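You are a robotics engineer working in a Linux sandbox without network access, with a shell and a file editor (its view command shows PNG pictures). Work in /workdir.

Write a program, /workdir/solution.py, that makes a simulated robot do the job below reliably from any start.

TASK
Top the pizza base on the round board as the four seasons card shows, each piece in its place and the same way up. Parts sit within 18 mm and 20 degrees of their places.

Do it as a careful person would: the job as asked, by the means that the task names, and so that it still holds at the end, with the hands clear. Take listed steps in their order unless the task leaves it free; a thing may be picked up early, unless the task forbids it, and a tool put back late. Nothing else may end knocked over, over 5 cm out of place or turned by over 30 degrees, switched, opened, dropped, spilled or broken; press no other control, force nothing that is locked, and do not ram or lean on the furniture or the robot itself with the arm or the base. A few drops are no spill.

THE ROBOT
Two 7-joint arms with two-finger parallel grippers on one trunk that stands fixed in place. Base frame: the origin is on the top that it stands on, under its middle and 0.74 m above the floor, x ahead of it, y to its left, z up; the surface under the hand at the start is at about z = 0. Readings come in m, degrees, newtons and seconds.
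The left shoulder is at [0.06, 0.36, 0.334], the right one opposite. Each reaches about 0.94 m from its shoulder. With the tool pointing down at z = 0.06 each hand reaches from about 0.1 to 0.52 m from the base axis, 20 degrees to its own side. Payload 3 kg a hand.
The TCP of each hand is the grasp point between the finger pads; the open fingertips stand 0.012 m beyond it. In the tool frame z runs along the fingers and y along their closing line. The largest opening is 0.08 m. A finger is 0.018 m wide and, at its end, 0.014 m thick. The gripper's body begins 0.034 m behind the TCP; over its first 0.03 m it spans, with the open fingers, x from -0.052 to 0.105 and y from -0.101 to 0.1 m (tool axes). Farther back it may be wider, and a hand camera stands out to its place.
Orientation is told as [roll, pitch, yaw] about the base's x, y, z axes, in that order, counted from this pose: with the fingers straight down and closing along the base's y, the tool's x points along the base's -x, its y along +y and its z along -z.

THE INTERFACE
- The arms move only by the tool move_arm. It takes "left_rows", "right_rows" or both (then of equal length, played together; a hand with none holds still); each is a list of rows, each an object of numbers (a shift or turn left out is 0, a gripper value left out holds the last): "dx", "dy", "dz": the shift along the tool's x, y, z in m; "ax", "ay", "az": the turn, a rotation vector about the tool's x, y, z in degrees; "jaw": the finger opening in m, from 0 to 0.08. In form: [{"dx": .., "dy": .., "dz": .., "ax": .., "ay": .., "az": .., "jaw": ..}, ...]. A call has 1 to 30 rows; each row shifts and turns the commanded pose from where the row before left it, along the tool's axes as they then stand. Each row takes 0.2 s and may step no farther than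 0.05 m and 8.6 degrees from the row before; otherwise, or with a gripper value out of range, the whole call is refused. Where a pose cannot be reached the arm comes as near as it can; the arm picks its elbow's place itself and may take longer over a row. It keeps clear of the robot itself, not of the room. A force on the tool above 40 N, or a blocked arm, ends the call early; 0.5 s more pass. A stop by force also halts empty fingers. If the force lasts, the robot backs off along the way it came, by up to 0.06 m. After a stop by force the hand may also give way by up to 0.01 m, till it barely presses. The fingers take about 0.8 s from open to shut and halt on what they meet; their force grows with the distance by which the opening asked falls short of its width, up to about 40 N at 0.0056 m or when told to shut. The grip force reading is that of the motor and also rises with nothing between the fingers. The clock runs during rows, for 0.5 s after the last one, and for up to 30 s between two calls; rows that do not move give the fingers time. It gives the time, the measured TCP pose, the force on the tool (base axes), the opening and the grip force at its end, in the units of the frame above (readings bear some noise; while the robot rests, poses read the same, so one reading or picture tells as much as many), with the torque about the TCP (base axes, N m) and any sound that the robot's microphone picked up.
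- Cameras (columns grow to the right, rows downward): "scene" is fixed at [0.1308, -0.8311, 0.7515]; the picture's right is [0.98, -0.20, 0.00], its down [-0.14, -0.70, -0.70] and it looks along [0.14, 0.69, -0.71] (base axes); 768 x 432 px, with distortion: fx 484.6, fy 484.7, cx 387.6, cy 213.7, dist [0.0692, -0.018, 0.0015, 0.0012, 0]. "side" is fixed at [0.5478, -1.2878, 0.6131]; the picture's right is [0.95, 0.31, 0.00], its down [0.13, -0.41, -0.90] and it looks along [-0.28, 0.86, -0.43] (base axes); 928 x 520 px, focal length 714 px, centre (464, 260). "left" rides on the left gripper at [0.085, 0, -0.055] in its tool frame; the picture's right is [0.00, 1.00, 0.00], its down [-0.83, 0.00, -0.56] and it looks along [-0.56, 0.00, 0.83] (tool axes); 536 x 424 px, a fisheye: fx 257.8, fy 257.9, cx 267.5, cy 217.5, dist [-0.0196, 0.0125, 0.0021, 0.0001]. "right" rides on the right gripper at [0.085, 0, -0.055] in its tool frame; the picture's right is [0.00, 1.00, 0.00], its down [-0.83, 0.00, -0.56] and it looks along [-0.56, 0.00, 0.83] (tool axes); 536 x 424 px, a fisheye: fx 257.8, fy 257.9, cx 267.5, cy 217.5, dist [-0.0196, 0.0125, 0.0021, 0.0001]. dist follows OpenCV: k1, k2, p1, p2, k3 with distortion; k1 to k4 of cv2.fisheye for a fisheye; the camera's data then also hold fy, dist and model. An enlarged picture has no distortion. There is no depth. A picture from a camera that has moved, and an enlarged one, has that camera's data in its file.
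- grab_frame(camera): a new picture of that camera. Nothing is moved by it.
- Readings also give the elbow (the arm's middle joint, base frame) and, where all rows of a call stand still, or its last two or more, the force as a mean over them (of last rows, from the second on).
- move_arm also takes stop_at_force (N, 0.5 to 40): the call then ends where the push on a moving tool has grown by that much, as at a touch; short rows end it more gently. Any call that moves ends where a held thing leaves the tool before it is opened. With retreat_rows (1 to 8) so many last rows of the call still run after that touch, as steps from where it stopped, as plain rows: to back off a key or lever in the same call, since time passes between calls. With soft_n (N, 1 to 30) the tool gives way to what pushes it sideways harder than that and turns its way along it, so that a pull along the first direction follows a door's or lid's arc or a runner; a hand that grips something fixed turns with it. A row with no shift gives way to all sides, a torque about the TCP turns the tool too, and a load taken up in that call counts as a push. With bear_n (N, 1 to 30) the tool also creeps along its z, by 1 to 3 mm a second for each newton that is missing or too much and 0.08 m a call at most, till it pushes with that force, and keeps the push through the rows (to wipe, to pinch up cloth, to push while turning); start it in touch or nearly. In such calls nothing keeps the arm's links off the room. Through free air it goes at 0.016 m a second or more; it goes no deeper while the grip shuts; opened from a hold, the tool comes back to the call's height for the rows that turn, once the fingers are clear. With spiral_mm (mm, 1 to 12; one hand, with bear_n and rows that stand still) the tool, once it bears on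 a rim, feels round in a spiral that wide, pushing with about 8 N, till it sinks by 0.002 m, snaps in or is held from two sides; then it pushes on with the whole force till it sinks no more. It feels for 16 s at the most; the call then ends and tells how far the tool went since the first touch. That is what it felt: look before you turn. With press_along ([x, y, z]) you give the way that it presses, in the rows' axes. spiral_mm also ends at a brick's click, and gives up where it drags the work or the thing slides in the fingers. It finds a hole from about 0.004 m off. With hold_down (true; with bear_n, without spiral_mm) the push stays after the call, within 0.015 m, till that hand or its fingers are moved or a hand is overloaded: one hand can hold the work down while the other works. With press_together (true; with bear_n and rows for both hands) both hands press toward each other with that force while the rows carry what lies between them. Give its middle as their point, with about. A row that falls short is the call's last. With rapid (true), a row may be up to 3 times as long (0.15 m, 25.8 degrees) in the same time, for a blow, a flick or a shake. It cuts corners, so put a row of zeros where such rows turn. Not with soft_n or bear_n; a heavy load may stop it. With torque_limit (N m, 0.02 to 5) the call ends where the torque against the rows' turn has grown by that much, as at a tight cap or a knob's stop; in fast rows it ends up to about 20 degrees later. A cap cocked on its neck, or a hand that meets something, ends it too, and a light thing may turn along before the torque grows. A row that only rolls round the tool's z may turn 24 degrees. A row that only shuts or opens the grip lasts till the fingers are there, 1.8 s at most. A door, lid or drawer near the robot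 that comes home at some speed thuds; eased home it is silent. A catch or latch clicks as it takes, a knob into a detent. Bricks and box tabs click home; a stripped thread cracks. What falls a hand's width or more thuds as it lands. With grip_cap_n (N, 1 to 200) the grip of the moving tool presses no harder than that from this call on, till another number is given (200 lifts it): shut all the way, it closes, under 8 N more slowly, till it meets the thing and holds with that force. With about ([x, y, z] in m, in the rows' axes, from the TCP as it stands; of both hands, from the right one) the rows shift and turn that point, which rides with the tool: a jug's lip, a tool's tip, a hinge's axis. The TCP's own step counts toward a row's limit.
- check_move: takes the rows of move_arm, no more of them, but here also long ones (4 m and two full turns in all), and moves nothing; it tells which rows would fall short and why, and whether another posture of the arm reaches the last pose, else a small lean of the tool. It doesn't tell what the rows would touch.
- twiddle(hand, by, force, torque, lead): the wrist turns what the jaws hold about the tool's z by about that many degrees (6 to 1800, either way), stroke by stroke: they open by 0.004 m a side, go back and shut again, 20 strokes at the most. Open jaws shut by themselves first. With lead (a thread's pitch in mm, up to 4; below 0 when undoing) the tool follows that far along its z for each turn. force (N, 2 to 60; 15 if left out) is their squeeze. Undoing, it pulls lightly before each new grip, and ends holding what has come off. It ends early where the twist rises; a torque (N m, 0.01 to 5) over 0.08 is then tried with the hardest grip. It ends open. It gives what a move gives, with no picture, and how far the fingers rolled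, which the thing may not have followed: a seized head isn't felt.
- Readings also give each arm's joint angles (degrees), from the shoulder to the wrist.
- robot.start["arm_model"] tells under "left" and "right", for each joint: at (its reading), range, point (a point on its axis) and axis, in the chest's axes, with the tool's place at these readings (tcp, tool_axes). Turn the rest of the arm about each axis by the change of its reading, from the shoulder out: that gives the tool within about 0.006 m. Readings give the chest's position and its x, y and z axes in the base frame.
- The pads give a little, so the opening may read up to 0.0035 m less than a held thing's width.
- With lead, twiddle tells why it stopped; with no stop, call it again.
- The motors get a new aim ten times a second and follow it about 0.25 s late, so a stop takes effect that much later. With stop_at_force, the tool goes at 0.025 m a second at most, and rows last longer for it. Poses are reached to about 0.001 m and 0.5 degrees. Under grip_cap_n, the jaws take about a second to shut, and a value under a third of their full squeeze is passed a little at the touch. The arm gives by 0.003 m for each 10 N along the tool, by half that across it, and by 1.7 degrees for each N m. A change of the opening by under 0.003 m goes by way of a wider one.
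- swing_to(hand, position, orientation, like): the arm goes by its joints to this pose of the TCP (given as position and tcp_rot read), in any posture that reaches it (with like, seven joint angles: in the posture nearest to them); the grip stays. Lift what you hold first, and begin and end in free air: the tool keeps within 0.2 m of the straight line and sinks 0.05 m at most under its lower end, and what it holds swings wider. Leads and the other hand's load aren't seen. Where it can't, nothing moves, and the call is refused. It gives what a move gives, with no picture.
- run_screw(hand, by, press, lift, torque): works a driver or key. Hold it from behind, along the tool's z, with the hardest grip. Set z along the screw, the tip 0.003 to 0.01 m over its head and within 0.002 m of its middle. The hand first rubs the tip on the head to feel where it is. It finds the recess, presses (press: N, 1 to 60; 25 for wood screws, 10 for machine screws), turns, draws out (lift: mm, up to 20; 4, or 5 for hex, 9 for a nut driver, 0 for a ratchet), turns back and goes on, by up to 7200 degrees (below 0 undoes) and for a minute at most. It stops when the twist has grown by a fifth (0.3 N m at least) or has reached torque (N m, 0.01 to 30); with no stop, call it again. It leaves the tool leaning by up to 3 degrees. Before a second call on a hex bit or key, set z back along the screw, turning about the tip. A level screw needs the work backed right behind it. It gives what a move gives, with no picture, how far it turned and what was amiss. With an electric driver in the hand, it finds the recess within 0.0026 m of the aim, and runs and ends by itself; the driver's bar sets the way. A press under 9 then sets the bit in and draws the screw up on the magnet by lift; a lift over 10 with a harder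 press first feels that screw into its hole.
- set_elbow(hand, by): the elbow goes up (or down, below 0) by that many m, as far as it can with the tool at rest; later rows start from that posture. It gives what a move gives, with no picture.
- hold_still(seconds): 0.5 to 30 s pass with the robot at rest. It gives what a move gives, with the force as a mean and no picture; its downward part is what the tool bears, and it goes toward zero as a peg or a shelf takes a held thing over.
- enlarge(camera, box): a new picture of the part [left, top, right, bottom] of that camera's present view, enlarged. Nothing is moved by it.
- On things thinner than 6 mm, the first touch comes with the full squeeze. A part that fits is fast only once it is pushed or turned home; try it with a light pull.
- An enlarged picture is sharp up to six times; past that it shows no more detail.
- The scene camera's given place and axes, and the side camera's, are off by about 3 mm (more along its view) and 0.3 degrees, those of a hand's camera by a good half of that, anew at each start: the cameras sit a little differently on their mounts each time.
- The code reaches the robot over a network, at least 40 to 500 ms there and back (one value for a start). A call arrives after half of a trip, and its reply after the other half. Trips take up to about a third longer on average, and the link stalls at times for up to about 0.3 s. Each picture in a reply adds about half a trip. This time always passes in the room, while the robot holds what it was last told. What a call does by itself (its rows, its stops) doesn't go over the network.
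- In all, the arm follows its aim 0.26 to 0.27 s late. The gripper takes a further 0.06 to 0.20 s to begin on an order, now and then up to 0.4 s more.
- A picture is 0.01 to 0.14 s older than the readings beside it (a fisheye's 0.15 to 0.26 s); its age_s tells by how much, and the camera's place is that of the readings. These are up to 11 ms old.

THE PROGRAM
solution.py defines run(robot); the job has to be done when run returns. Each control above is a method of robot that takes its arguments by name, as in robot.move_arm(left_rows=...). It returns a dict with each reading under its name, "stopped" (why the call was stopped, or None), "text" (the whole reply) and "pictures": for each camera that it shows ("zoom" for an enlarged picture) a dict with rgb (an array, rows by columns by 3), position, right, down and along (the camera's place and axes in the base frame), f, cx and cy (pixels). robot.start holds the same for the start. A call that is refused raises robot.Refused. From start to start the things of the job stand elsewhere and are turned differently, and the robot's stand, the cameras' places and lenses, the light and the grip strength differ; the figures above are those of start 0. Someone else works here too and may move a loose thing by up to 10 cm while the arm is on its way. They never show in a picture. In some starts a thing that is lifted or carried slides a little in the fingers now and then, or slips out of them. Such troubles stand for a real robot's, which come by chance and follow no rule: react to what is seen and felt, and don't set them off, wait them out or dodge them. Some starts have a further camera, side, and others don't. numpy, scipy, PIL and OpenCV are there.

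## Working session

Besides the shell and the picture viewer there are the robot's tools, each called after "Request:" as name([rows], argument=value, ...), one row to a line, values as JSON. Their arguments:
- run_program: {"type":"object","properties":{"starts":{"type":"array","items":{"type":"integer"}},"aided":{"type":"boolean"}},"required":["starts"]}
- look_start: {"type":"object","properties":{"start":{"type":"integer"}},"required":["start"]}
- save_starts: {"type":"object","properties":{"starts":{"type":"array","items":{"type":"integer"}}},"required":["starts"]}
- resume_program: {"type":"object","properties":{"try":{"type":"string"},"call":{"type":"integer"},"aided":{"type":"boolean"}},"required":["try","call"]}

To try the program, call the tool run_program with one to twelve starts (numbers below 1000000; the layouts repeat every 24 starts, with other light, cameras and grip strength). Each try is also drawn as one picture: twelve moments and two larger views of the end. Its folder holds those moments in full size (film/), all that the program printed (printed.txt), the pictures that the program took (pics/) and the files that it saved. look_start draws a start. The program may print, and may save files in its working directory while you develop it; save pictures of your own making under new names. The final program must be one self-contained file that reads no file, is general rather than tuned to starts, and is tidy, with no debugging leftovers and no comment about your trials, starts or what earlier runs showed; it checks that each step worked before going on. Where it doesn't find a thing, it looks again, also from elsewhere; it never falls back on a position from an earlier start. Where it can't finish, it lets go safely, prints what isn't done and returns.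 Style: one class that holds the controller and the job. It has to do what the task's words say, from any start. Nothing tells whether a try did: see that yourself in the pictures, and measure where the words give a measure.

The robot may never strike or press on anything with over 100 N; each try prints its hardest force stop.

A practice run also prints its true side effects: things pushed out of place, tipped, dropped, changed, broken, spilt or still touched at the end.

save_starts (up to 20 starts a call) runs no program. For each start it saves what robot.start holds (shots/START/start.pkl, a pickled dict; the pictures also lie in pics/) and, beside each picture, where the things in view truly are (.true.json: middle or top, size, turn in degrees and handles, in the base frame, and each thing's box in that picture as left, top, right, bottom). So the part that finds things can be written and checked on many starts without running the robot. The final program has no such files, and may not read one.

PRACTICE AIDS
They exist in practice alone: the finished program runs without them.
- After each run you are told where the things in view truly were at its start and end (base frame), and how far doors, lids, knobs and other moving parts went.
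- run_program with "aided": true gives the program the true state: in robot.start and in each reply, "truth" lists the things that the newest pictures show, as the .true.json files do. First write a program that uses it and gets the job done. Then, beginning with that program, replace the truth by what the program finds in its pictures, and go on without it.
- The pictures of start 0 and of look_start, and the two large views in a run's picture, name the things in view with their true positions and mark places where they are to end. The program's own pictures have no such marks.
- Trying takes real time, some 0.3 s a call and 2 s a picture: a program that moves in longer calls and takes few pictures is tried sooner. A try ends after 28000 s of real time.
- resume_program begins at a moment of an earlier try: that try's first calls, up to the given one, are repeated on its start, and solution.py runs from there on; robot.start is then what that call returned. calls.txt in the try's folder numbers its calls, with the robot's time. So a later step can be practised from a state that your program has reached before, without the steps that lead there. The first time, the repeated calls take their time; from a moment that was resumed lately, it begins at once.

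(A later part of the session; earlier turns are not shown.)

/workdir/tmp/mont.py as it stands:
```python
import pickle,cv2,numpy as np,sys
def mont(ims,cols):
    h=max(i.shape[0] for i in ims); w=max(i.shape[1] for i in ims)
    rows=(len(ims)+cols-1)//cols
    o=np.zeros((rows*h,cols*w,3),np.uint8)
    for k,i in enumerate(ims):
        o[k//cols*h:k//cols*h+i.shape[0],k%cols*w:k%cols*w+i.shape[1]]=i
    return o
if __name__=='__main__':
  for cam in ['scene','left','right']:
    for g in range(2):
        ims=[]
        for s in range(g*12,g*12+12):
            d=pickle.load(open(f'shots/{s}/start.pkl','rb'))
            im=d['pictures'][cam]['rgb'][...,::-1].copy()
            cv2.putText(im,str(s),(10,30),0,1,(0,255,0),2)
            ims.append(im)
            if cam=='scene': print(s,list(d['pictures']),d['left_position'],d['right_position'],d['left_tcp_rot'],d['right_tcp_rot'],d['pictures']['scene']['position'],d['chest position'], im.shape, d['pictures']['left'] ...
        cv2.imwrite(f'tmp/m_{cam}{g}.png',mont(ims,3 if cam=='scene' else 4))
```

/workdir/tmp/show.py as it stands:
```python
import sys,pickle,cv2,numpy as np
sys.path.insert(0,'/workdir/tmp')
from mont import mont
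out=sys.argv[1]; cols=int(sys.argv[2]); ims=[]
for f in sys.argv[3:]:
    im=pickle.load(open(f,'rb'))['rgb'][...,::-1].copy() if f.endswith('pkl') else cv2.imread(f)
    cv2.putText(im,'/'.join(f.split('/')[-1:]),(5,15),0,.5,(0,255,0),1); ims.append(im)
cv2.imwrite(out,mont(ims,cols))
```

View /workdir/tmp/a.png

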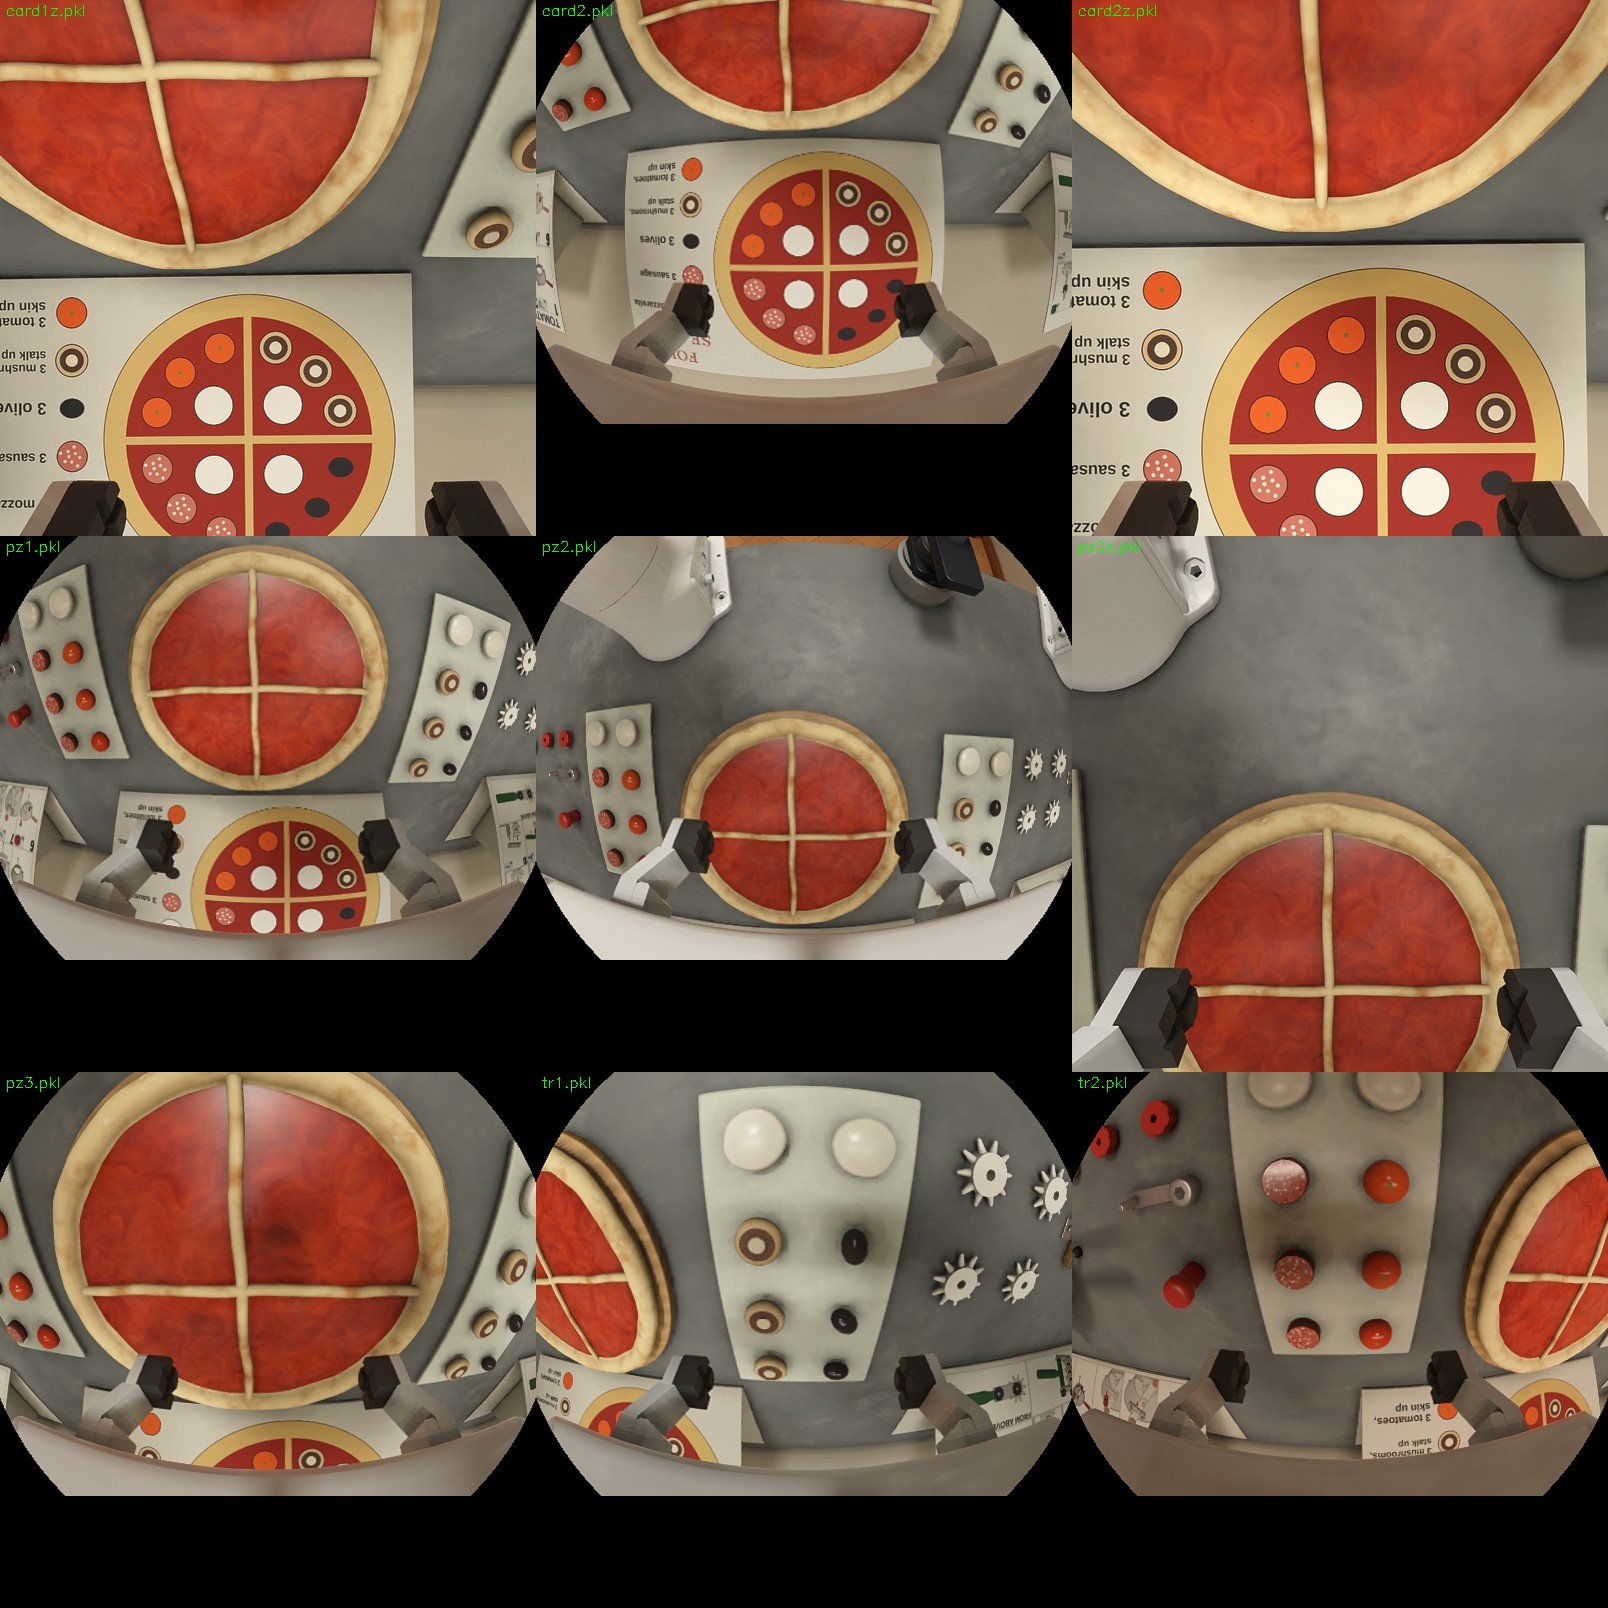

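```bash
cd /workdir; cat > tmp/cam.py <<'E'
import numpy as np, cv2, pickle
def axes(p): return np.array([p['right'],p['down'],p['along']],float)
def project(p,X):
    X=np.asarray(X,float); c=(X-np.asarray(p['position']))@axes(p).T
    x,y,z=c[...,0],c[...,1],c[...,2]
    m=p.get('model'); fy=p.get('fy',p['f'])
    if m=='fisheye':
        r=np.hypot(x,y)+1e-12; t=np.arctan2(r,z); k=p['dist']; t2=t*t
        s=t*(1+t2*(k[0]+t2*(k[1]+t2*(k[2]+t2*k[3]))))/r; a,b=x*s,y*s
    else:
        a,b=x/z,y/z
        if m=='radial':
            k1,k2,p1,p2,k3=p['dist']; r2=a*a+b*b; s=1+r2*(k1+r2*(k2+r2*k3))
            a,b=a*s+2*p1*a*b+p2*(r2+2*a*a), b*s+p1*(r2+2*b*b)+2*p2*a*b
    return np.stack([p['f']*a+p['cx'],fy*b+p['cy']],-1)
def rays(p,uv):
    uv=np.asarray(uv,float).reshape(-1,1,2); K=np.array([[p['f'],0,p['cx']],[0,p.get('fy',p['f']),p['cy']],[0,0,1]])
    m=p.get('model')
    if m=='fisheye': n=cv2.fisheye.undistortPoints(uv,K,np.array(p['dist'],float))
    else: n=cv2.undistortPoints(uv,K,np.array(p.get('dist',np.zeros(5)),float))
    d=np.c_[n.reshape(-1,2),np.ones(len(n))]@axes(p)
    return d/np.linalg.norm(d,axis=1,keepdims=True)
def onz(p,uv,z):
    d=rays(p,uv); o=np.asarray(p['position']); return o+d*((z-o[2])/d[:,2:3])
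def tri(obs):
    A=np.zeros((3,3)); b=np.zeros(3)
    for p,uv in obs:
        d=rays(p,uv)[0]; M=np.eye(3)-np.outer(d,d); A+=M; b+=M@p['position']
    X=np.linalg.solve(A,b); return X,[np.round(project(p,X)-uv,1) for p,uv in obs]
def ortho(p,cx,cy,z,half,res=0.001):
    g=np.arange(-half,half+res/2,res); X,Y=np.meshgrid(cx-g,cy-g,indexing='ij')
    uv=project(p,np.stack([X,Y,np.full_like(X,z)],-1)).astype(np.float32)
    return cv2.remap(p['rgb'],uv[...,0],uv[...,1],cv2.INTER_CUBIC)
def load(f): return pickle.load(open(f,'rb'))
E
python3 - <<'E'
import sys; sys.path.insert(0,'tmp')
from cam import *
from mont import mont
D='runs/004_start0/'
c1z,c2,c2z,p1,p2,p2z,p3=[load(D+n+'.pkl') for n in 'card1z card2 card2z pz1 pz2 pz2z pz3'.split()]
print('cross',tri([(c1z,(152,73)),(p1,(255,690-536)),(p2,(793-536,835-536)),(p2z,(1330-1072,990-536)),(p3,(242,1291-1072))]))
print('card cross',tri([(c1z,(248,440)),(c2,(825-536,268)),(c2z,(1382-1072,449)),(p1,(286,900-536))]))
print('card corner',tri([(c1z,(411,273)),(c2,(940-536,144)),(c2z,(1584-1072,243)),(p1,(382,793-536))]))
print('moz',tri([(c1z,(283,405)),(c2,(853-536,240)),(c2z,(1424-1072,405)),(p1,(310,877-536))]))
print('moz',tri([(c1z,(213,405)),(c2,(798-536,240)),(c2z,(1338-1072,405)),(p1,(263,878-536))]))
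print('moz',tri([(c1z,(283,474)),(c2,(853-536,293)),(c2z,(1425-1072,491)),(p1,(310,920-536))]))
print('moz',tri([(c1z,(214,474)),(c2,(799-536,294)),(c2z,(1339-1072,491)),(p1,(263,921-536))]))
ims=[ortho(p,0.355,-0.18,0.022,0.16,0.0006)[...,::-1] for p in (p1,p2,p3)]
cv2.imwrite('tmp/a.png',mont(ims,3))
E
cd runs/004_start0; python3 ../../tmp/show.py ../../tmp/b.png 1 sidez.pkl
```

```text
cross (array([ 0.35439765, -0.18402941,  0.02485825]), [array([-1.7, -0.8]), array([ 0.5, -0.9]), array([0. , 1.9]), array([-0.4, -0.5]), array([ 0.9, -1.2])])
card cross (array([ 0.60065834, -0.14540257,  0.13390158]), [array([-0.3, -0. ]), array([ 0.7, -0. ]), array([-1.6, -0.5]), array([0.5, 0.3])])
card corner (array([0.51923461, 0.00366978, 0.00653511]), [array([-0.1,  0.4]), array([-0.1,  0.4]), array([ 0.4, -0.1]), array([-0. , -0.4])])
moz (array([ 0.58692987, -0.11277759,  0.10488787]), [array([-0. , -0.2]), array([ 0.6, -0.1]), array([-0.6,  0. ]), array([-0.1,  0.3])])
moz (array([ 0.58407583, -0.17714013,  0.1061715 ]), [array([ 0., -0.]), array([-0.1,  0.2]), array([-0.4, -0. ]), array([ 0.3, -0.1])])
moz (array([ 0.61212995, -0.11338264,  0.16192399]), [array([-0.2, -0.3]), array([0. , 0.1]), array([-0.3, -0.4]), array([0.2, 0.3])])
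moz (array([ 0.61388437, -0.1763193 ,  0.16132734]), [array([-0.2, -0.1]), array([-0.2,  0. ]), array([-0.3, -0.5]), array([0.5, 0.3])])
```

View /workdir/tmp/a.png

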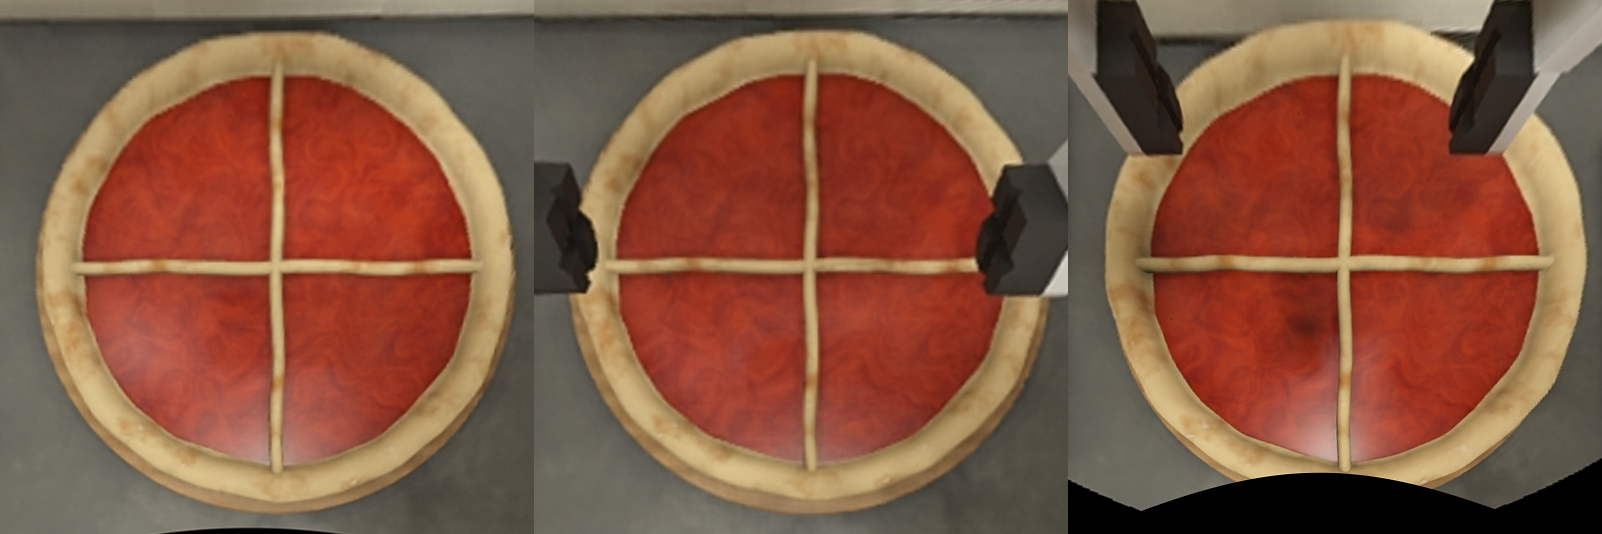

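View /workdir/tmp/b.png

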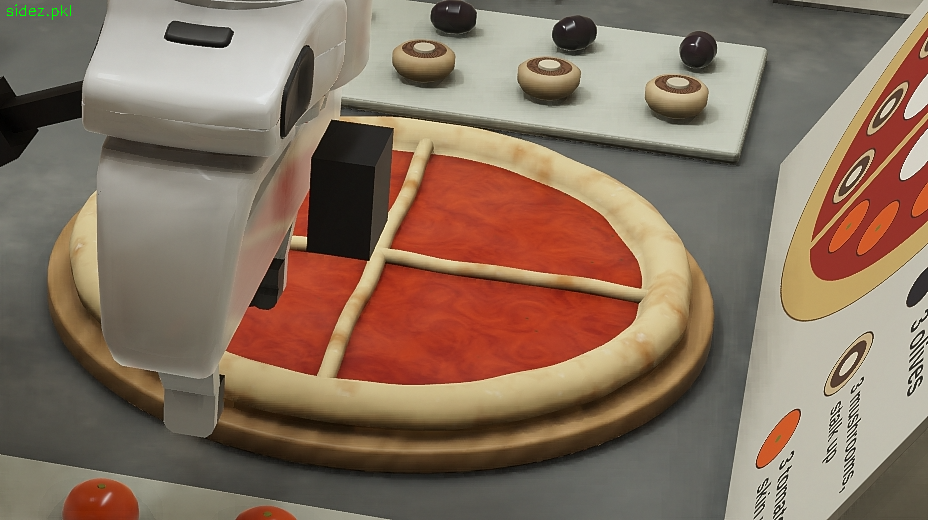

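```bash
cd /workdir; python3 - <<'E'
import sys; sys.path.insert(0,'tmp')
from cam import *
from mont import mont
D='runs/004_start0/'
c1z,c2,c2z=[load(D+n+'.pkl') for n in 'card1z card2 card2z'.split()]
s0=load('shots/0/start.pkl')['pictures']['left']
O=np.array([0.5997,-0.1450,0.1335]); t=np.radians(25)
up=np.array([np.sin(t),0,np.cos(t)]); rt=np.array([0,-1.,0])
ims=[]
for p in (c1z,c2,s0):
    g=np.arange(-0.16,0.16,0.0005); gx=np.arange(-0.16,0.28,0.0005)
    X=O+gx[None,:,None]*rt-g[:,None,None]*up
    uv=project(p,X).astype(np.float32)
    im=cv2.remap(p['rgb'],uv[...,0],uv[...,1],cv2.INTER_CUBIC)
    ims.append(im[...,::-1])
    hsv=cv2.cvtColor(im,cv2.COLOR_RGB2HSV).astype(int); f=im.astype(float)
    red=((f[...,0]>2.2*f[...,1])&(f[...,0]>80)&(f[...,1]-f[...,2]<25)).astype(np.uint8)
    cs,h=cv2.findContours(red,cv2.RETR_CCOMP,cv2.CHAIN_APPROX_NONE)
    for c,hh in zip(cs,h[0]):
        if cv2.contourArea(c)>500:
            e=cv2.fitEllipse(c); x,y=(e[0][0]-320)/2,(320-e[0][1])/2
            if hh[3]>=0: print('%6.1f %6.1f r %5.1f a %6.1f  size %4.1f %4.1f ang %3.0f'%(x,y,np.hypot(x,y),np.degrees(np.arctan2(y,x)),e[1][0]/2,e[1][1]/2,e[2]))
            else: print('quad R',np.percentile(np.hypot(*(c[:,0]-320).T),85)/2)
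    print()
cv2.imwrite('tmp/a.png',cv2.resize(mont(ims[1:],2),None,fx=.8,fy=.8))
E
```

```text
quad R 113.49807263779815
 -25.3  -85.3 r  88.9 a -106.5  size 31.3 31.6 ang   7
 -62.5  -63.0 r  88.7 a -134.8  size 31.2 31.6 ang  71
 -31.6  -31.8 r  44.9 a -134.8  size 37.0 37.1 ang  43
 -84.5  -26.0 r  88.4 a -162.9  size 30.7 31.2 ang  50
quad R 113.852975367357
  27.4  -84.8 r  89.1 a  -72.1  size 29.1 29.5 ang 155
  63.9  -62.1 r  89.1 a  -44.2  size 28.7 29.4 ang 146
  32.5  -31.5 r  45.2 a  -44.1  size 36.6 37.2 ang 130
  84.8  -25.2 r  88.5 a  -16.5  size 28.1 28.9 ang 130
quad R 109.32131298376832
  83.1   25.6 r  87.0 a   17.1  size 26.9 27.9 ang 123
  31.2   31.3 r  44.2 a   45.1  size 35.6 36.6 ang 109
  60.5   60.8 r  85.8 a   45.2  size 26.7 27.6 ang 115
quad R 110.67158570473713
 -84.0   25.2 r  87.7 a  163.3  size 18.4 23.2 ang  88
 -31.9   31.0 r  44.5 a  135.8  size 35.9 36.5 ang  91
 -62.0   60.6 r  86.7 a  135.6  size 18.1 22.9 ang  87

quad R 114.82693499302917
 -26.6  -85.6 r  89.7 a -107.3  size 32.2 32.6 ang  28
 -63.7  -63.1 r  89.7 a -135.3  size 31.8 32.6 ang  45
 -32.2  -31.6 r  45.1 a -135.5  size 37.6 38.4 ang  59
 -85.4  -25.9 r  89.3 a -163.1  size 31.1 32.4 ang  59
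quad R 113.80355881957296
  26.6  -85.0 r  89.1 a  -72.6  size 28.5 28.9 ang 179
  63.7  -62.1 r  88.9 a  -44.3  size 28.8 29.4 ang 162
  32.3  -31.3 r  45.0 a  -44.0  size 37.8 38.1 ang  93
  85.0  -24.9 r  88.6 a  -16.3  size 28.4 29.0 ang 128
quad R 109.70483107293843
  83.7   25.9 r  87.6 a   17.2  size 27.2 27.9 ang 114
  31.7   31.5 r  44.7 a   44.8  size 36.6 37.4 ang  97
  61.3   60.9 r  86.4 a   44.8  size 26.9 27.7 ang 105
  25.3   81.5 r  85.3 a   72.7  size 26.7 27.5 ang  98
quad R 107.73886171551547
 -31.5   31.2 r  44.3 a  135.2  size 36.7 37.5 ang  74
 -61.1   60.7 r  86.1 a  135.2  size 17.8 22.7 ang  90
 -25.0   81.5 r  85.3 a  107.0  size 17.7 22.4 ang  91

quad R 121.87083326210583
 -23.6  -94.4 r  97.3 a -104.0  size 33.0 36.1 ang 178
 -61.9  -70.0 r  93.5 a -131.5  size 32.8 35.4 ang   7
 -30.5  -35.7 r  46.9 a -130.5  size 38.3 40.9 ang 180
 -84.3  -29.6 r  89.4 a -160.7  size 31.8 34.4 ang  10
quad R 123.35568384073628
  30.3  -93.6 r  98.4 a  -72.0  size 29.8 33.2 ang 168
  67.2  -68.3 r  95.8 a  -45.5  size 29.1 32.8 ang 164
  34.5  -34.9 r  49.1 a  -45.4  size 37.9 41.2 ang 167
  87.2  -27.8 r  91.5 a  -17.7  size 28.5 31.2 ang 155
quad R 110.67954869556843
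  83.9   26.6 r  88.0 a   17.6  size 27.4 29.2 ang 153
  31.9   32.2 r  45.3 a   45.3  size 36.6 38.6 ang 158
quad R 112.12158578971312
 -83.7   25.3 r  87.5 a  163.2  size 20.1 23.7 ang  87
 -31.2   31.7 r  44.5 a  134.6  size 37.0 38.5 ang 177
 -61.6   62.9 r  88.0 a  134.4  size 19.2 23.5 ang  88
 -25.9   84.9 r  88.7 a  107.0  size 18.5 22.9 ang  91
```

View /workdir/tmp/a.png

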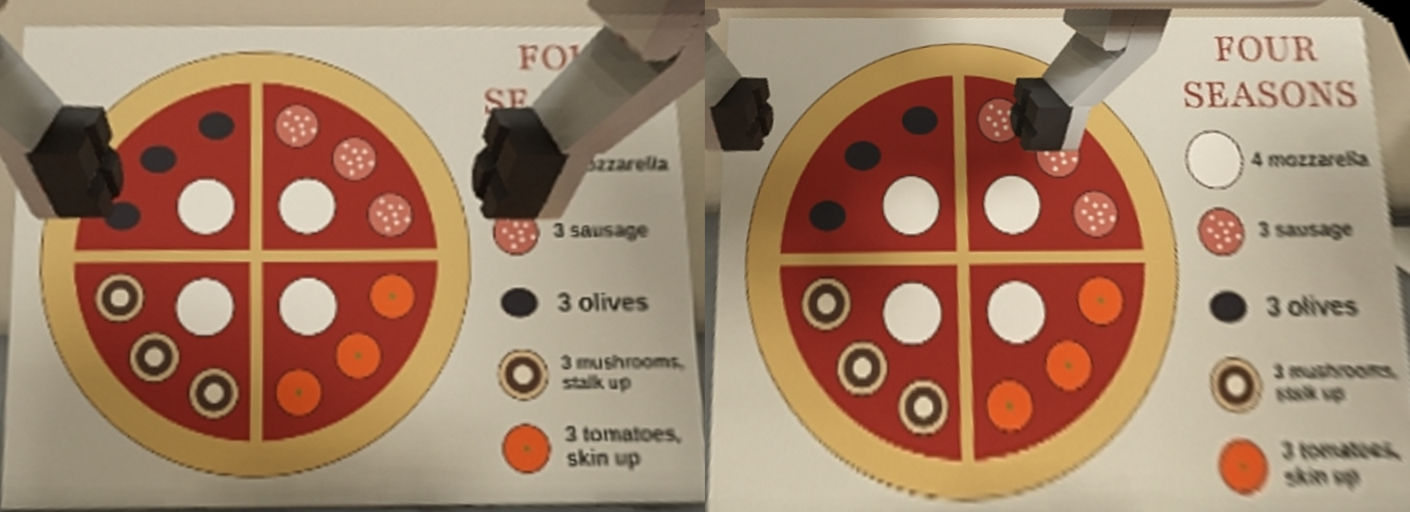

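```bash
cd /workdir; cat > tmp/base.py <<'E'
import numpy as np, cv2, pickle, time
from scipy.spatial.transform import Rotation as Rot
DOWN=np.diag([-1.,1.,-1.])
def rot(yaw=0,pitch=0,roll=0):
    return Rot.from_euler('z',yaw,degrees=True).as_matrix()@Rot.from_euler('xy',[roll,pitch],degrees=True).as_matrix()@DOWN
class Base:
    def __init__(s,robot):
        s.r=robot; s.last=robot.start; s.n=0
        s.cmd={h:s.pose(h) for h in ('left','right')}
    def pose(s,h):
        r=s.last[h+'_tcp_rot']
        return np.array(s.last[h+'_position']),rot(r[2],r[1],r[0])
    def rows(s,h,way,step=0.04,turn=8,jaw=None):
        p,R=s.cmd[h]; rows=[]
        for q,Q in way:
            q=np.array(q,float)
            rv=Rot.from_matrix(R.T@Q).as_rotvec()
            n=max(1,int(np.ceil(max(np.linalg.norm(q-p)/step,np.degrees(np.linalg.norm(rv))/turn))))
            d=(q-p)/n
            for i in range(n):
                l=R.T@d; a=np.degrees(rv/n)
                row=dict(dx=l[0],dy=l[1],dz=l[2],ax=a[0],ay=a[1],az=a[2])
                if jaw is not None: row['jaw']=jaw
                rows.append({k:float(v) for k,v in row.items()})
                R=R@Rot.from_rotvec(rv/n).as_matrix()
            p=q
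        s.cmd[h]=(p,R)
        return rows
    def go(s,h,*way,step=0.04,turn=8,jaw=None,quiet=False,**kw):
        rows=s.rows(h,way,step,turn,jaw)
        for i in range(0,len(rows),30):
            s.last=s.r.move_arm(**{h+'_rows':rows[i:i+30]},**kw)
        if not quiet: print(h,np.round(way[-1][0],4),'err',np.round((s.last[h+'_position']-np.array(way[-1][0]))*1000,1),'z',s.last[h+'_position'][2],s.last[h+'_tcp_rot'],'gap',s.last[h+'_finger_gap'],s.last[h+'_grip_force'],'F',s.last[h+'_contact_force'],'t',s.last['t'],s.last['stopped'])
        if s.last['stopped']: s.cmd[h]=s.pose(h)
        return s.last
    def jaw(s,h,w,**kw):
        s.last=s.r.move_arm(**{h+'_rows':[{'jaw':w}]},**kw)
        print(h,'jaw',w,'gap',s.last[h+'_finger_gap'],s.last[h+'_grip_force'],'F',s.last[h+'_contact_force'],'t',s.last['t'],s.last['stopped'])
    def pic(s,cam,name,box=None):
        r=s.r.grab_frame(camera=cam) if box is None else s.r.enlarge(camera=cam,box=box)
        p=r['pictures']['zoom' if box is not None else cam]
        p['truth']=r.get('truth')
        pickle.dump(p,open(name+'.pkl','wb'))
        return r
E
cat tmp/base.py > solution.py; cat >> solution.py <<'E'
def run(robot):
    b=Base(robot)
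    b.go('right',([0.35,-0.5,0.3],rot()))
    b.go('left',([0.42,-0.10,0.28],rot()),([0.35,-0.1,0.1],rot()),jaw=0.0)
    cx,cy=0.3544,-0.184
    def probe(x,y,name,yaw=0):
        b.go('left',([x,y,0.062],rot(yaw)),quiet=True)
        print(name,end=' ')
        r=b.go('left',([x,y,0.015],rot(yaw)),step=0.003,stop_at_force=2)
        if name=='sauce': print(r['text'])
        b.go('left',([x,y,0.062],rot(yaw)),quiet=name!='sauce')
    probe(cx-0.04,cy+0.04,'sauce')
    probe(cx,cy+0.05,'strip')
    probe(cx,cy,'cross')
    for r in (0.100,0.104,0.108,0.112,0.116,0.125):
        a=np.radians(150)
        probe(cx+r*np.cos(a),cy+r*np.sin(a),'rim%d'%(r*1000+9),-30)
    b.go('left',([0.37,0.08,0.062],rot()))
    b.go('left',([0.37,0.08,0.01],rot()),step=0.003,stop_at_force=2)
    b.go('left',([0.37,0.08,0.1],rot()))
    b.pic('left','closed')
E
```

```text
(no output)
```

Request:
run_program(starts=[0], aided=true)

```text
start 0: the program ran to its end; ended at 55 s after 33 calls; force stops 0; side effects: none; picture: runs/005_start0/film.png
truly, at the start (base frame, m): mozzarella slice middle [0.226, -0.477, 0.015], turned -89.0 degrees; sausage slice middle [0.292, -0.476, 0.014], turned -52.0 degrees; sausage slice middle [0.358, -0.475, 0.014], turned -15.0 degrees; sausage slice middle [0.424, -0.473, 0.014], turned 22.0 degrees; mozzarella slice middle [0.273, 0.114, 0.015], turned -31.0 degrees; black olive middle [0.339, 0.113, 0.017], turned 6.0 degrees; black olive middle [0.405, 0.111, 0.017], turned 43.0 degrees; black olive middle [0.471, 0.109, 0.017], turned 80.0 degrees; mozzarella slice middle [0.268, 0.05, 0.015], turned 29.0 degrees; mushroom cap middle [0.334, 0.049, 0.016], turned 66.0 degrees; mushroom cap middle [0.4, 0.047,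 0.016], turned 103.0 degrees; mushroom cap middle [0.466, 0.046, 0.016], turned 140.0 degrees; mozzarella slice middle [0.228, -0.413, 0.015], turned 91.0 degrees; tomato half middle [0.294, -0.412, 0.016], turned 128.0 degrees; tomato half middle [0.36, -0.411, 0.016], turned 165.0 degrees; tomato half middle [0.426, -0.409, 0.016], turned -158.0 degrees
truly, at the end (base frame, m): mozzarella slice middle [0.226, -0.477, 0.015], turned -89.0 degrees; sausage slice middle [0.292, -0.476, 0.014], turned -52.0 degrees; sausage slice middle [0.358, -0.475, 0.014], turned -15.0 degrees; sausage slice middle [0.424, -0.473, 0.014], turned 22.0 degrees; mozzarella slice middle [0.273, 0.114, 0.015], turned -31.0 degrees; black olive middle [0.339, 0.112, 0.017], turned 6.0 degrees; black olive middle [0.405, 0.111, 0.017], turned 43.0 degrees; black olive middle [0.471, 0.109, 0.017], turned 80.0 degrees; mozzarella slice middle [0.268, 0.05, 0.015], turned 29.0 degrees; mushroom cap middle [0.334, 0.048, 0.016], turned 66.0 degrees; mushroom cap middle [0.4, 0.047, 0.016], turned 103.0 degrees; mushroom cap middle [0.466, 0.045, 0.016], turned 140.0 degrees; mozzarella slice middle [0.228, -0.413, 0.015], turned 91.0 degrees; tomato half middle [0.294, -0.412, 0.016], turned 128.0 degrees; tomato half middle [0.36, -0.411, 0.016], turned 165.0 degrees; tomato half middle [0.426, -0.409, 0.016], turned -158.0 degrees
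 err [ 0.8  0.1 22.4] z 0.0374 [0.0, 0.0, 0.1] gap 0.0002 27.3 F [-0.7, 0.0, 1.3] t 18.1 stopped in row 11 (left hand): the force on the tool changed by as much as was asked; the commanded pose now lies on the row's line, as far along as the tool got
rim109 left [ 0.2678 -0.134   0.015 ] err [ 0.4 -0.5 17.3] z 0.0323 [0.0, 0.2, -29.7] gap 0.0002 27.9 F [-0.5, -0.1, 0.2] t 23.8 stopped in row 12 (left hand): the force on the tool changed by as much as was asked; the commanded pose now lies on the row's line, as far along as the tool got
rim113 left [ 0.2643 -0.132   0.015 ] err [-0.8  0.4 19.3] z 0.0343 [0.2, -0.2, -30.2] gap 0.0002 27.2 F [0.4, 0.4, 0.6] t 28.7 stopped in row 11 (left hand): the force on the tool changed by as much as was asked; the commanded pose now lies on the row's line, as far along as the tool got
rim117 left [ 0.2609 -0.13    0.015 ] err [ 0.4  0.  22.8] z 0.0378 [0.0, 0.3, -30.2] gap 0.0002 27.3 F [0.2, 0.0, 1.1] t 33.6 stopped in row 10 (left hand): the force on the tool changed by as much as was asked; the commanded pose now lies on the row's line, as far along as the tool got
rim121 left [ 0.2574 -0.128   0.015 ] err [-0.   0.5 26.9] z 0.0419 [-0.3, -0.3, -29.7] gap 0.0002 27.5 F [0.4, 0.2, 0.6] t 38.0 stopped in row 9 (left hand): the force on the tool changed by as much as was asked; the commanded pose now lies on the row's line, as far along as the tool got
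rim125 left [ 0.2539 -0.126   0.015 ] err [-0.9  0.  28.1] z 0.0431 [0.0, 0.2, -30.2] gap 0.0002 27.7 F [0.0, 0.9, 0.5] t 42.4 stopped in row 8 (left hand): the force on the tool changed by as much as was asked; the commanded pose now lies on the row's line, as far along as the tool got
rim134 left [ 0.2461 -0.1215  0.015 ] err [ 0.1 -0.8 28.3] z 0.0433 [0.1, -0.2, -29.7] gap 0.0002 27.6 F [-0.6, 0.8, 0.7] t 46.8 stopped in row 9 (left hand): the force on the tool changed by as much as was asked; the commanded pose now lies on the row's line, as far along as the tool got
left [0.37  0.08  0.062] err [ 0.7  0.6 -0.5] z 0.0615 [-0.3, 0.2, -0.2] gap 0.0002 27.8 F [1.0, -0.5, -0.3] t 49.7 None
left [0.37 0.08 0.01] err [ 0.9  0.7 10.2] z 0.0202 [0.1, 0.2, -0.3] gap 0.0002 27.2 F [-1.0, 0.0, 1.0] t 53.7 stopped in row 16 (left hand): the force on the tool changed by as much as was asked; the commanded pose now lies on the row's line, as far along as the tool got
left [0.37 0.08 0.1 ] err [-0.3  0.5 -0.3] z 0.0997 [-0.1, -0.2, 0.3] gap 0.0002 27.3 F [-0.2, 0.6, 0.1] t 54.9 None
```

```bash
cd /workdir; cat $(ls -d runs/*|tail -1)/printed.txt | grep -v '^right_\|^chest' | cut -c1-330
```

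```text
right [ 0.35 -0.5   0.3 ] err [ 0.1 -1.9 -0.1] z 0.2999 [0.1, -0.2, 0.1] gap 0.08 0.1 F [0.2, -1.0, -0.3] t 1.3 None
left [ 0.35 -0.1   0.1 ] err [0.8 1.5 2.3] z 0.1023 [-0.1, -0.2, 0.1] gap 0.0002 27.5 F [-0.1, -0.4, 0.4] t 3.8 None
sauce left [ 0.3144 -0.144   0.015 ] err [-0.3  0.  17.1] z 0.0321 [-0.1, -0.1, 0.1] gap 0.0002 27.2 F [0.7, 0.3, 0.1] t 8.2 stopped in row 12 (left hand): the force on the tool changed by as much as was asked; the commanded pose now lies on the row's line, as far along as the tool got
t: 8.2
left_position: [0.3141, -0.144, 0.0321]
left_tcp_rot: [-0.1, -0.1, 0.1]
left_contact_force: [0.7, 0.3, 0.1]
left_moment: [-0.02, -0.01, -0.04]
left_finger_gap: 0.0002
left_grip_force: 27.2
left_joint angles: [28.3, 39.7, 32.5, 119.9, -40.9, 31.7, 90.8]
left_elbow: [0.2637, 0.1987, 0.5323]
left joints allow a turn about the tool's z of: [310.0, -90.0]
stopped in row 12 (left hand): the force on the tool changed by as much as was asked; the commanded pose now lies on the row's line, as far along as the tool got
left [ 0.3144 -0.144   0.062 ] err [-0.1 -1.1 -0.3] z 0.0617 [-0.1, -0.1, -0.4] gap 0.0002 27.2 F [0.0, 0.1, -0.9] t 9.1 None
strip left [ 0.3544 -0.134   0.015 ] err [ 0.1 -0.4 22.4] z 0.0374 [0.0, 0.0, -0.4] gap 0.0002 27.1 F [-1.4, -0.1, 1.4] t 13.1 stopped in row 10 (left hand): the force on the tool changed by as much as was asked; the commanded pose now lies on the row's line, as far along as the tool got
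cross left [ 0.3544 -0.184   0.015 ] err [ 0.8  0.1 22.4] z 0.0374 [0.0, 0.0, 0.1] gap 0.0002 27.3 F [-0.7, 0.0, 1.3] t 18.1 stopped in row 11 (left hand): the force on the tool changed by as much as was asked; the commanded pose now lies on the row's line, as far along as the tool got
rim109 left [ 0.2678 -0.134   0.015 ] err [ 0.4 -0.5 17.3] z 0.0323 [0.0, 0.2, -29.7] gap 0.0002 27.9 F [-0.5, -0.1, 0.2] t 23.8 stopped in row 12 (left hand): the force on the tool changed by as much as was asked; the commanded pose now lies on the row's line, as far along as the tool got
rim113 left [ 0.2643 -0.132   0.015 ] err [-0.8  0.4 19.3] z 0.0343 [0.2, -0.2, -30.2] gap 0.0002 27.2 F [0.4, 0.4, 0.6] t 28.7 stopped in row 11 (left hand): the force on the tool changed by as much as was asked; the commanded pose now lies on the row's line, as far along as the tool got
rim117 left [ 0.2609 -0.13    0.015 ] err [ 0.4  0.  22.8] z 0.0378 [0.0, 0.3, -30.2] gap 0.0002 27.3 F [0.2, 0.0, 1.1] t 33.6 stopped in row 10 (left hand): the force on the tool changed by as much as was asked; the commanded pose now lies on the row's line, as far along as the tool got
rim121 left [ 0.2574 -0.128   0.015 ] err [-0.   0.5 26.9] z 0.0419 [-0.3, -0.3, -29.7] gap 0.0002 27.5 F [0.4, 0.2, 0.6] t 38.0 stopped in row 9 (left hand): the force on the tool changed by as much as was asked; the commanded pose now lies on the row's line, as far along as the tool got
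rim125 left [ 0.2539 -0.126   0.015 ] err [-0.9  0.  28.1] z 0.0431 [0.0, 0.2, -30.2] gap 0.0002 27.7 F [0.0, 0.9, 0.5] t 42.4 stopped in row 8 (left hand): the force on the tool changed by as much as was asked; the commanded pose now lies on the row's line, as far along as the tool got
rim134 left [ 0.2461 -0.1215  0.015 ] err [ 0.1 -0.8 28.3] z 0.0433 [0.1, -0.2, -29.7] gap 0.0002 27.6 F [-0.6, 0.8, 0.7] t 46.8 stopped in row 9 (left hand): the force on the tool changed by as much as was asked; the commanded pose now lies on the row's line, as far along as the tool got
left [0.37  0.08  0.062] err [ 0.7  0.6 -0.5] z 0.0615 [-0.3, 0.2, -0.2] gap 0.0002 27.8 F [1.0, -0.5, -0.3] t 49.7 None
left [0.37 0.08 0.01] err [ 0.9  0.7 10.2] z 0.0202 [0.1, 0.2, -0.3] gap 0.0002 27.2 F [-1.0, 0.0, 1.0] t 53.7 stopped in row 16 (left hand): the force on the tool changed by as much as was asked; the commanded pose now lies on the row's line, as far along as the tool got
left [0.37 0.08 0.1 ] err [-0.3  0.5 -0.3] z 0.0997 [-0.1, -0.2, 0.3] gap 0.0002 27.3 F [-0.2, 0.6, 0.1] t 54.9 None
```

```bash
cd /workdir; python3 - <<'E'
import sys; sys.path.insert(0,'tmp')
from cam import *
from mont import mont
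ims=[]
for s in (0,1,2,3,8,9,11,14,15,18,21,23):
    p=load(f'shots/{s}/start.pkl')['pictures']['side']
    im=p['rgb'][...,::-1].copy()
    uv=project(p,[0.33,-0.3,0.05]); x=int(np.clip(uv[0]-300,0,928-600)); y=int(np.clip(uv[1]-170,0,520-360))
    im=im[y:y+360,x:x+600].copy(); cv2.putText(im,f'{s} {x} {y}',(5,20),0,.6,(0,255,0),2); ims.append(im)
cv2.imwrite('tmp/a.png',mont(ims,3))
E
```

```text
(no output)
```

View /workdir/tmp/a.png

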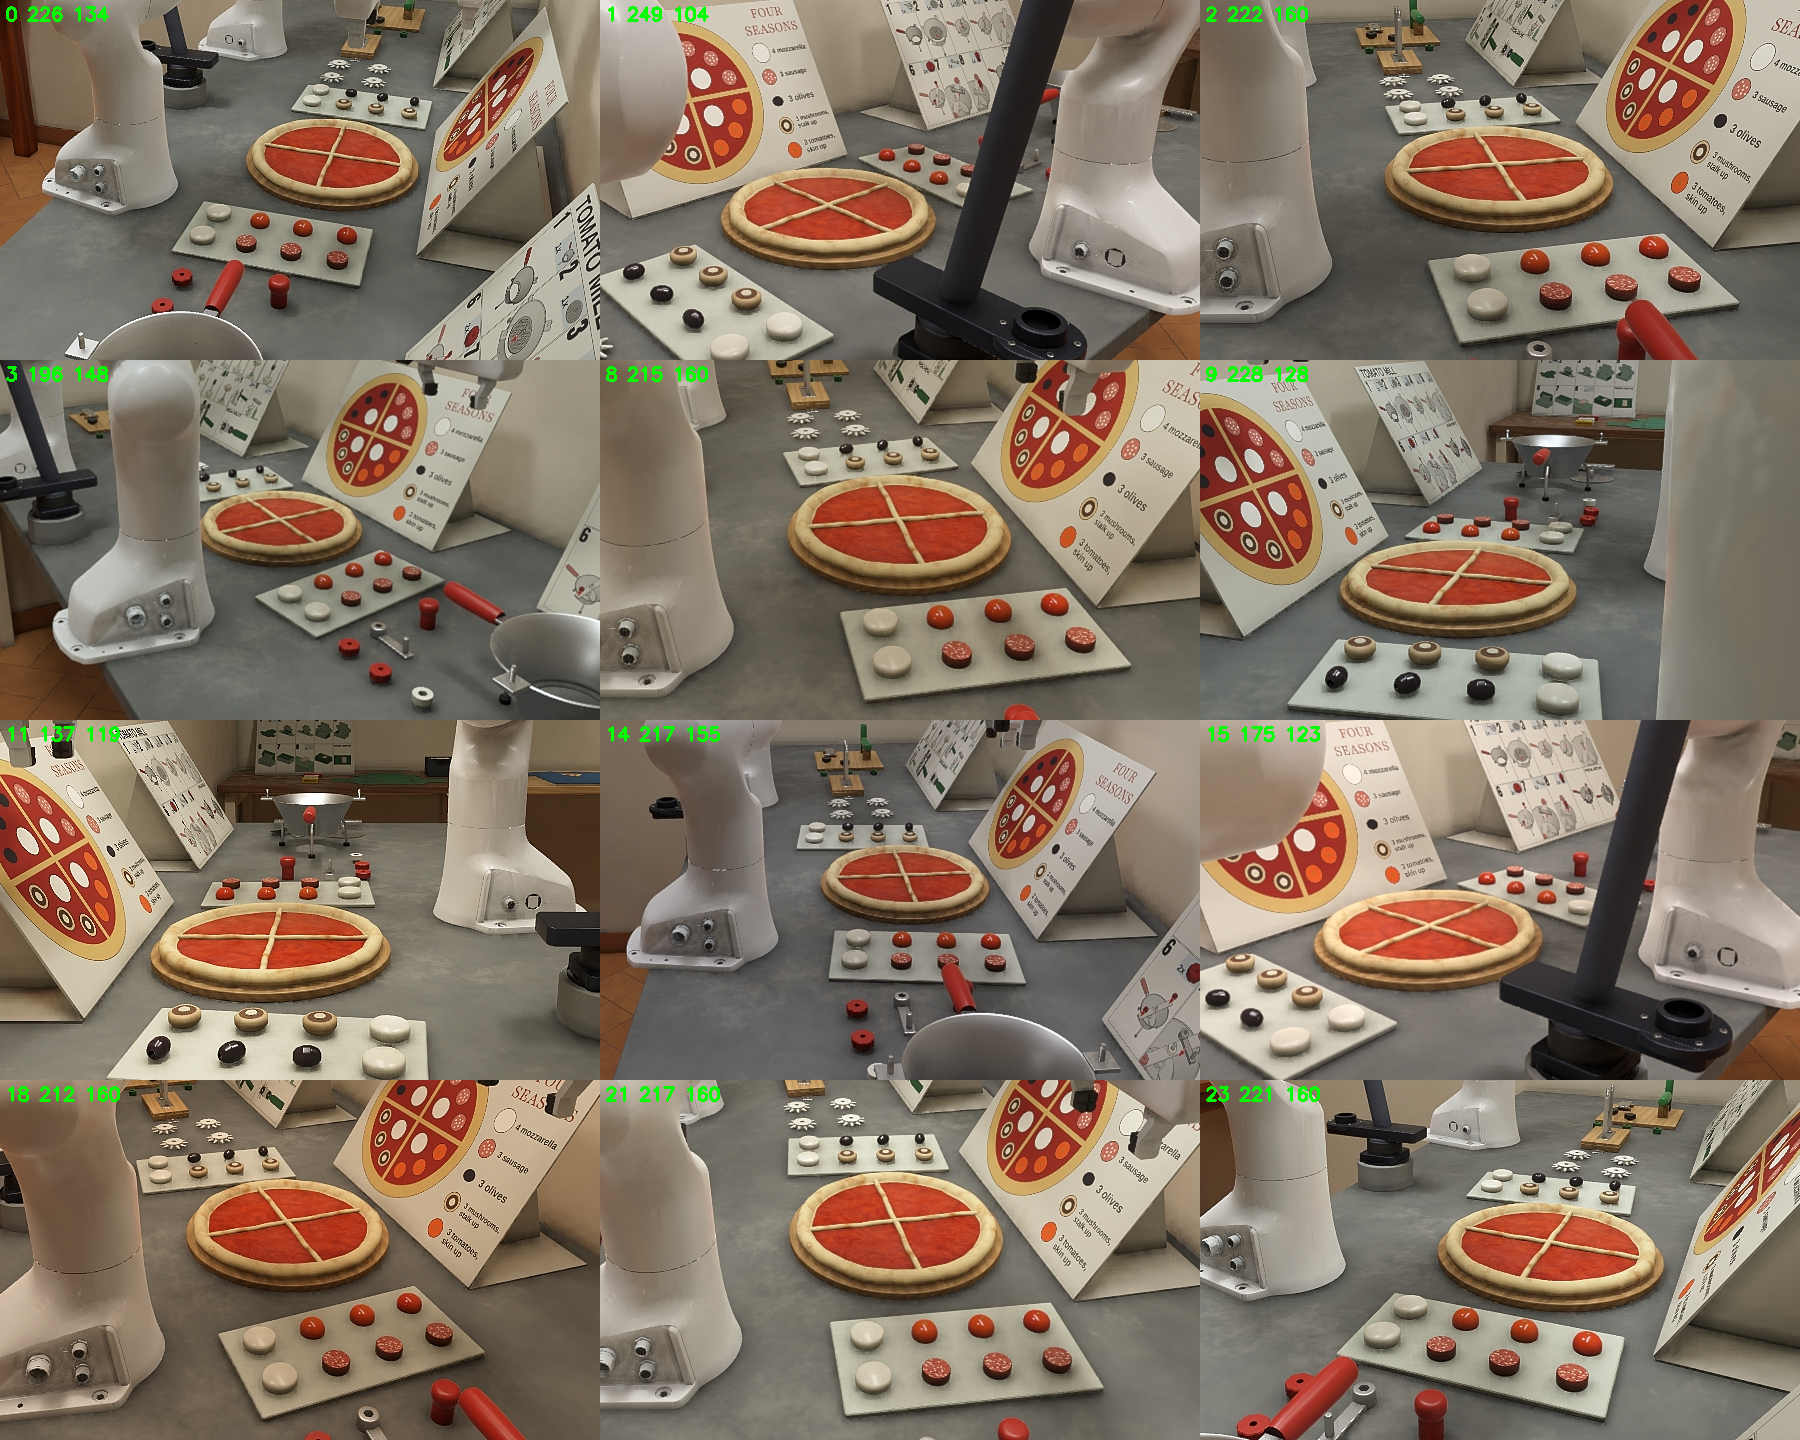

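```bash
cd /workdir; python3 - <<'E'
import sys; sys.path.insert(0,'tmp')
from cam import *
P=load('shots/0/start.pkl')['pictures']; D='runs/004_start0/'
tr2=load(D+'tr2.pkl'); pz2=load(D+'pz2.pkl')
print('handle',tri([(P['side'],(460,403)),(P['right'],(120,72))]))
print('peg',tri([(P['side'],(505,413)),(P['scene'],(511,405)),(tr2,(1178-1072,1291-1072))]))
print('plate end',tri([(P['side'],(443,188)),(pz2,(975-536,593-536))]))
print('clamp foot',onz(P['side'],[(432,232),(412,243)],0), onz(pz2,[(920-536,606-536)],0))
print('rbase',onz(P['side'],[(403,322),(380,340)],0), onz(pz2,[(660-536,660-536)],0))
# card pose from the four mozzarella discs + sausage etc
for s in range(24):
    p=load(f'shots/{s}/start.pkl')['pictures']['left']
    f=p['rgb'].astype(float)
    red=((f[...,0]>1.9*f[...,1])&(f[...,0]>40)).astype(np.uint8)
    cs,h=cv2.findContours(red,cv2.RETR_CCOMP,cv2.CHAIN_APPROX_NONE)
    pts=[]
    for c,hh in zip(cs,h[0]):
        if hh[3]>=0 and cv2.contourArea(c)>300:
            m=cv2.moments(c); u,v=m['m10']/m['m00'],m['m01']/m['m00']
            q=f[int(v)-8:int(v)+9,int(u)-8:int(u)+9]
            if q[...,2].std()<12 and q[...,2].mean()>90: pts.append((u,v))
    if len(pts)!=4: print(s,'n',len(pts)); continue
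    pts=np.array(pts); c=pts.mean(0); d=rays(p,pts)
    from scipy.optimize import least_squares
    sg=np.sign(pts-c)
    def res(x):
        t=np.radians(32); up=np.array([np.sin(t)*np.cos(x[2]),np.sin(t)*np.sin(x[2]),np.cos(t)]); lf=np.array([-np.sin(x[2]),np.cos(x[2]),0])
        X=np.array([x[0],x[1],0.134])+0.0317*(sg[:,:1]*lf+sg[:,1:]*up)
        return (project(p,X)-pts).ravel()
    r=least_squares(res,[0.6,-0.15,0]); print(s,np.round(r.x[:2],3),round(np.degrees(r.x[2]),1),round(np.abs(r.fun).max(),1))
E
```

```text
handle (array([ 0.33270661, -0.63973795,  0.0979756 ]), [array([1.7, 0.4]), array([-0.5, -1.4])])
peg (array([ 0.36553609, -0.56590459,  0.03650568]), [array([-1. ,  0.7]), array([-2.3,  1.2]), array([2. , 6.4])])
plate end (array([0.08097559, 0.00571084, 0.11339923]), [array([0.9, 0.7]), array([ 0.1, -1.9])])
clamp foot [[ 0.04206984  0.03458181  0.        ]
 [ 0.02259913 -0.03237803  0.        ]] [[ 0.04817109 -0.00598242  0.        ]]
rbase [[ 0.12844552 -0.33622839  0.        ]
 [ 0.11505939 -0.40007952  0.        ]] [[ 0.12714007 -0.36998098  0.        ]]
0 [ 0.599 -0.146] 0.4 0.4
1 n 3
2 n 3
3 [ 0.61  -0.126] -0.4 0.8
4 n 3
5 n 1
6 [ 0.611 -0.141] -1.7 0.4
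7 n 3
8 n 3
9 [ 0.606 -0.117] -0.4 0.4
10 [ 0.608 -0.126] -0.3 0.5
11 [ 0.604 -0.133] 1.0 0.6
12 [ 0.599 -0.106] 0.5 1.3
13 n 3
14 [ 0.601 -0.14 ] -0.2 0.7
15 [ 0.6  -0.13] -0.7 0.7
16 n 3
17 [ 0.609 -0.121] -2.0 0.5
18 n 3
19 n 0
20 n 3
21 [ 0.608 -0.103] -0.1 1.0
22 [ 0.614 -0.135] -0.2 0.4
23 [ 0.603 -0.108] -1.3 1.1
```

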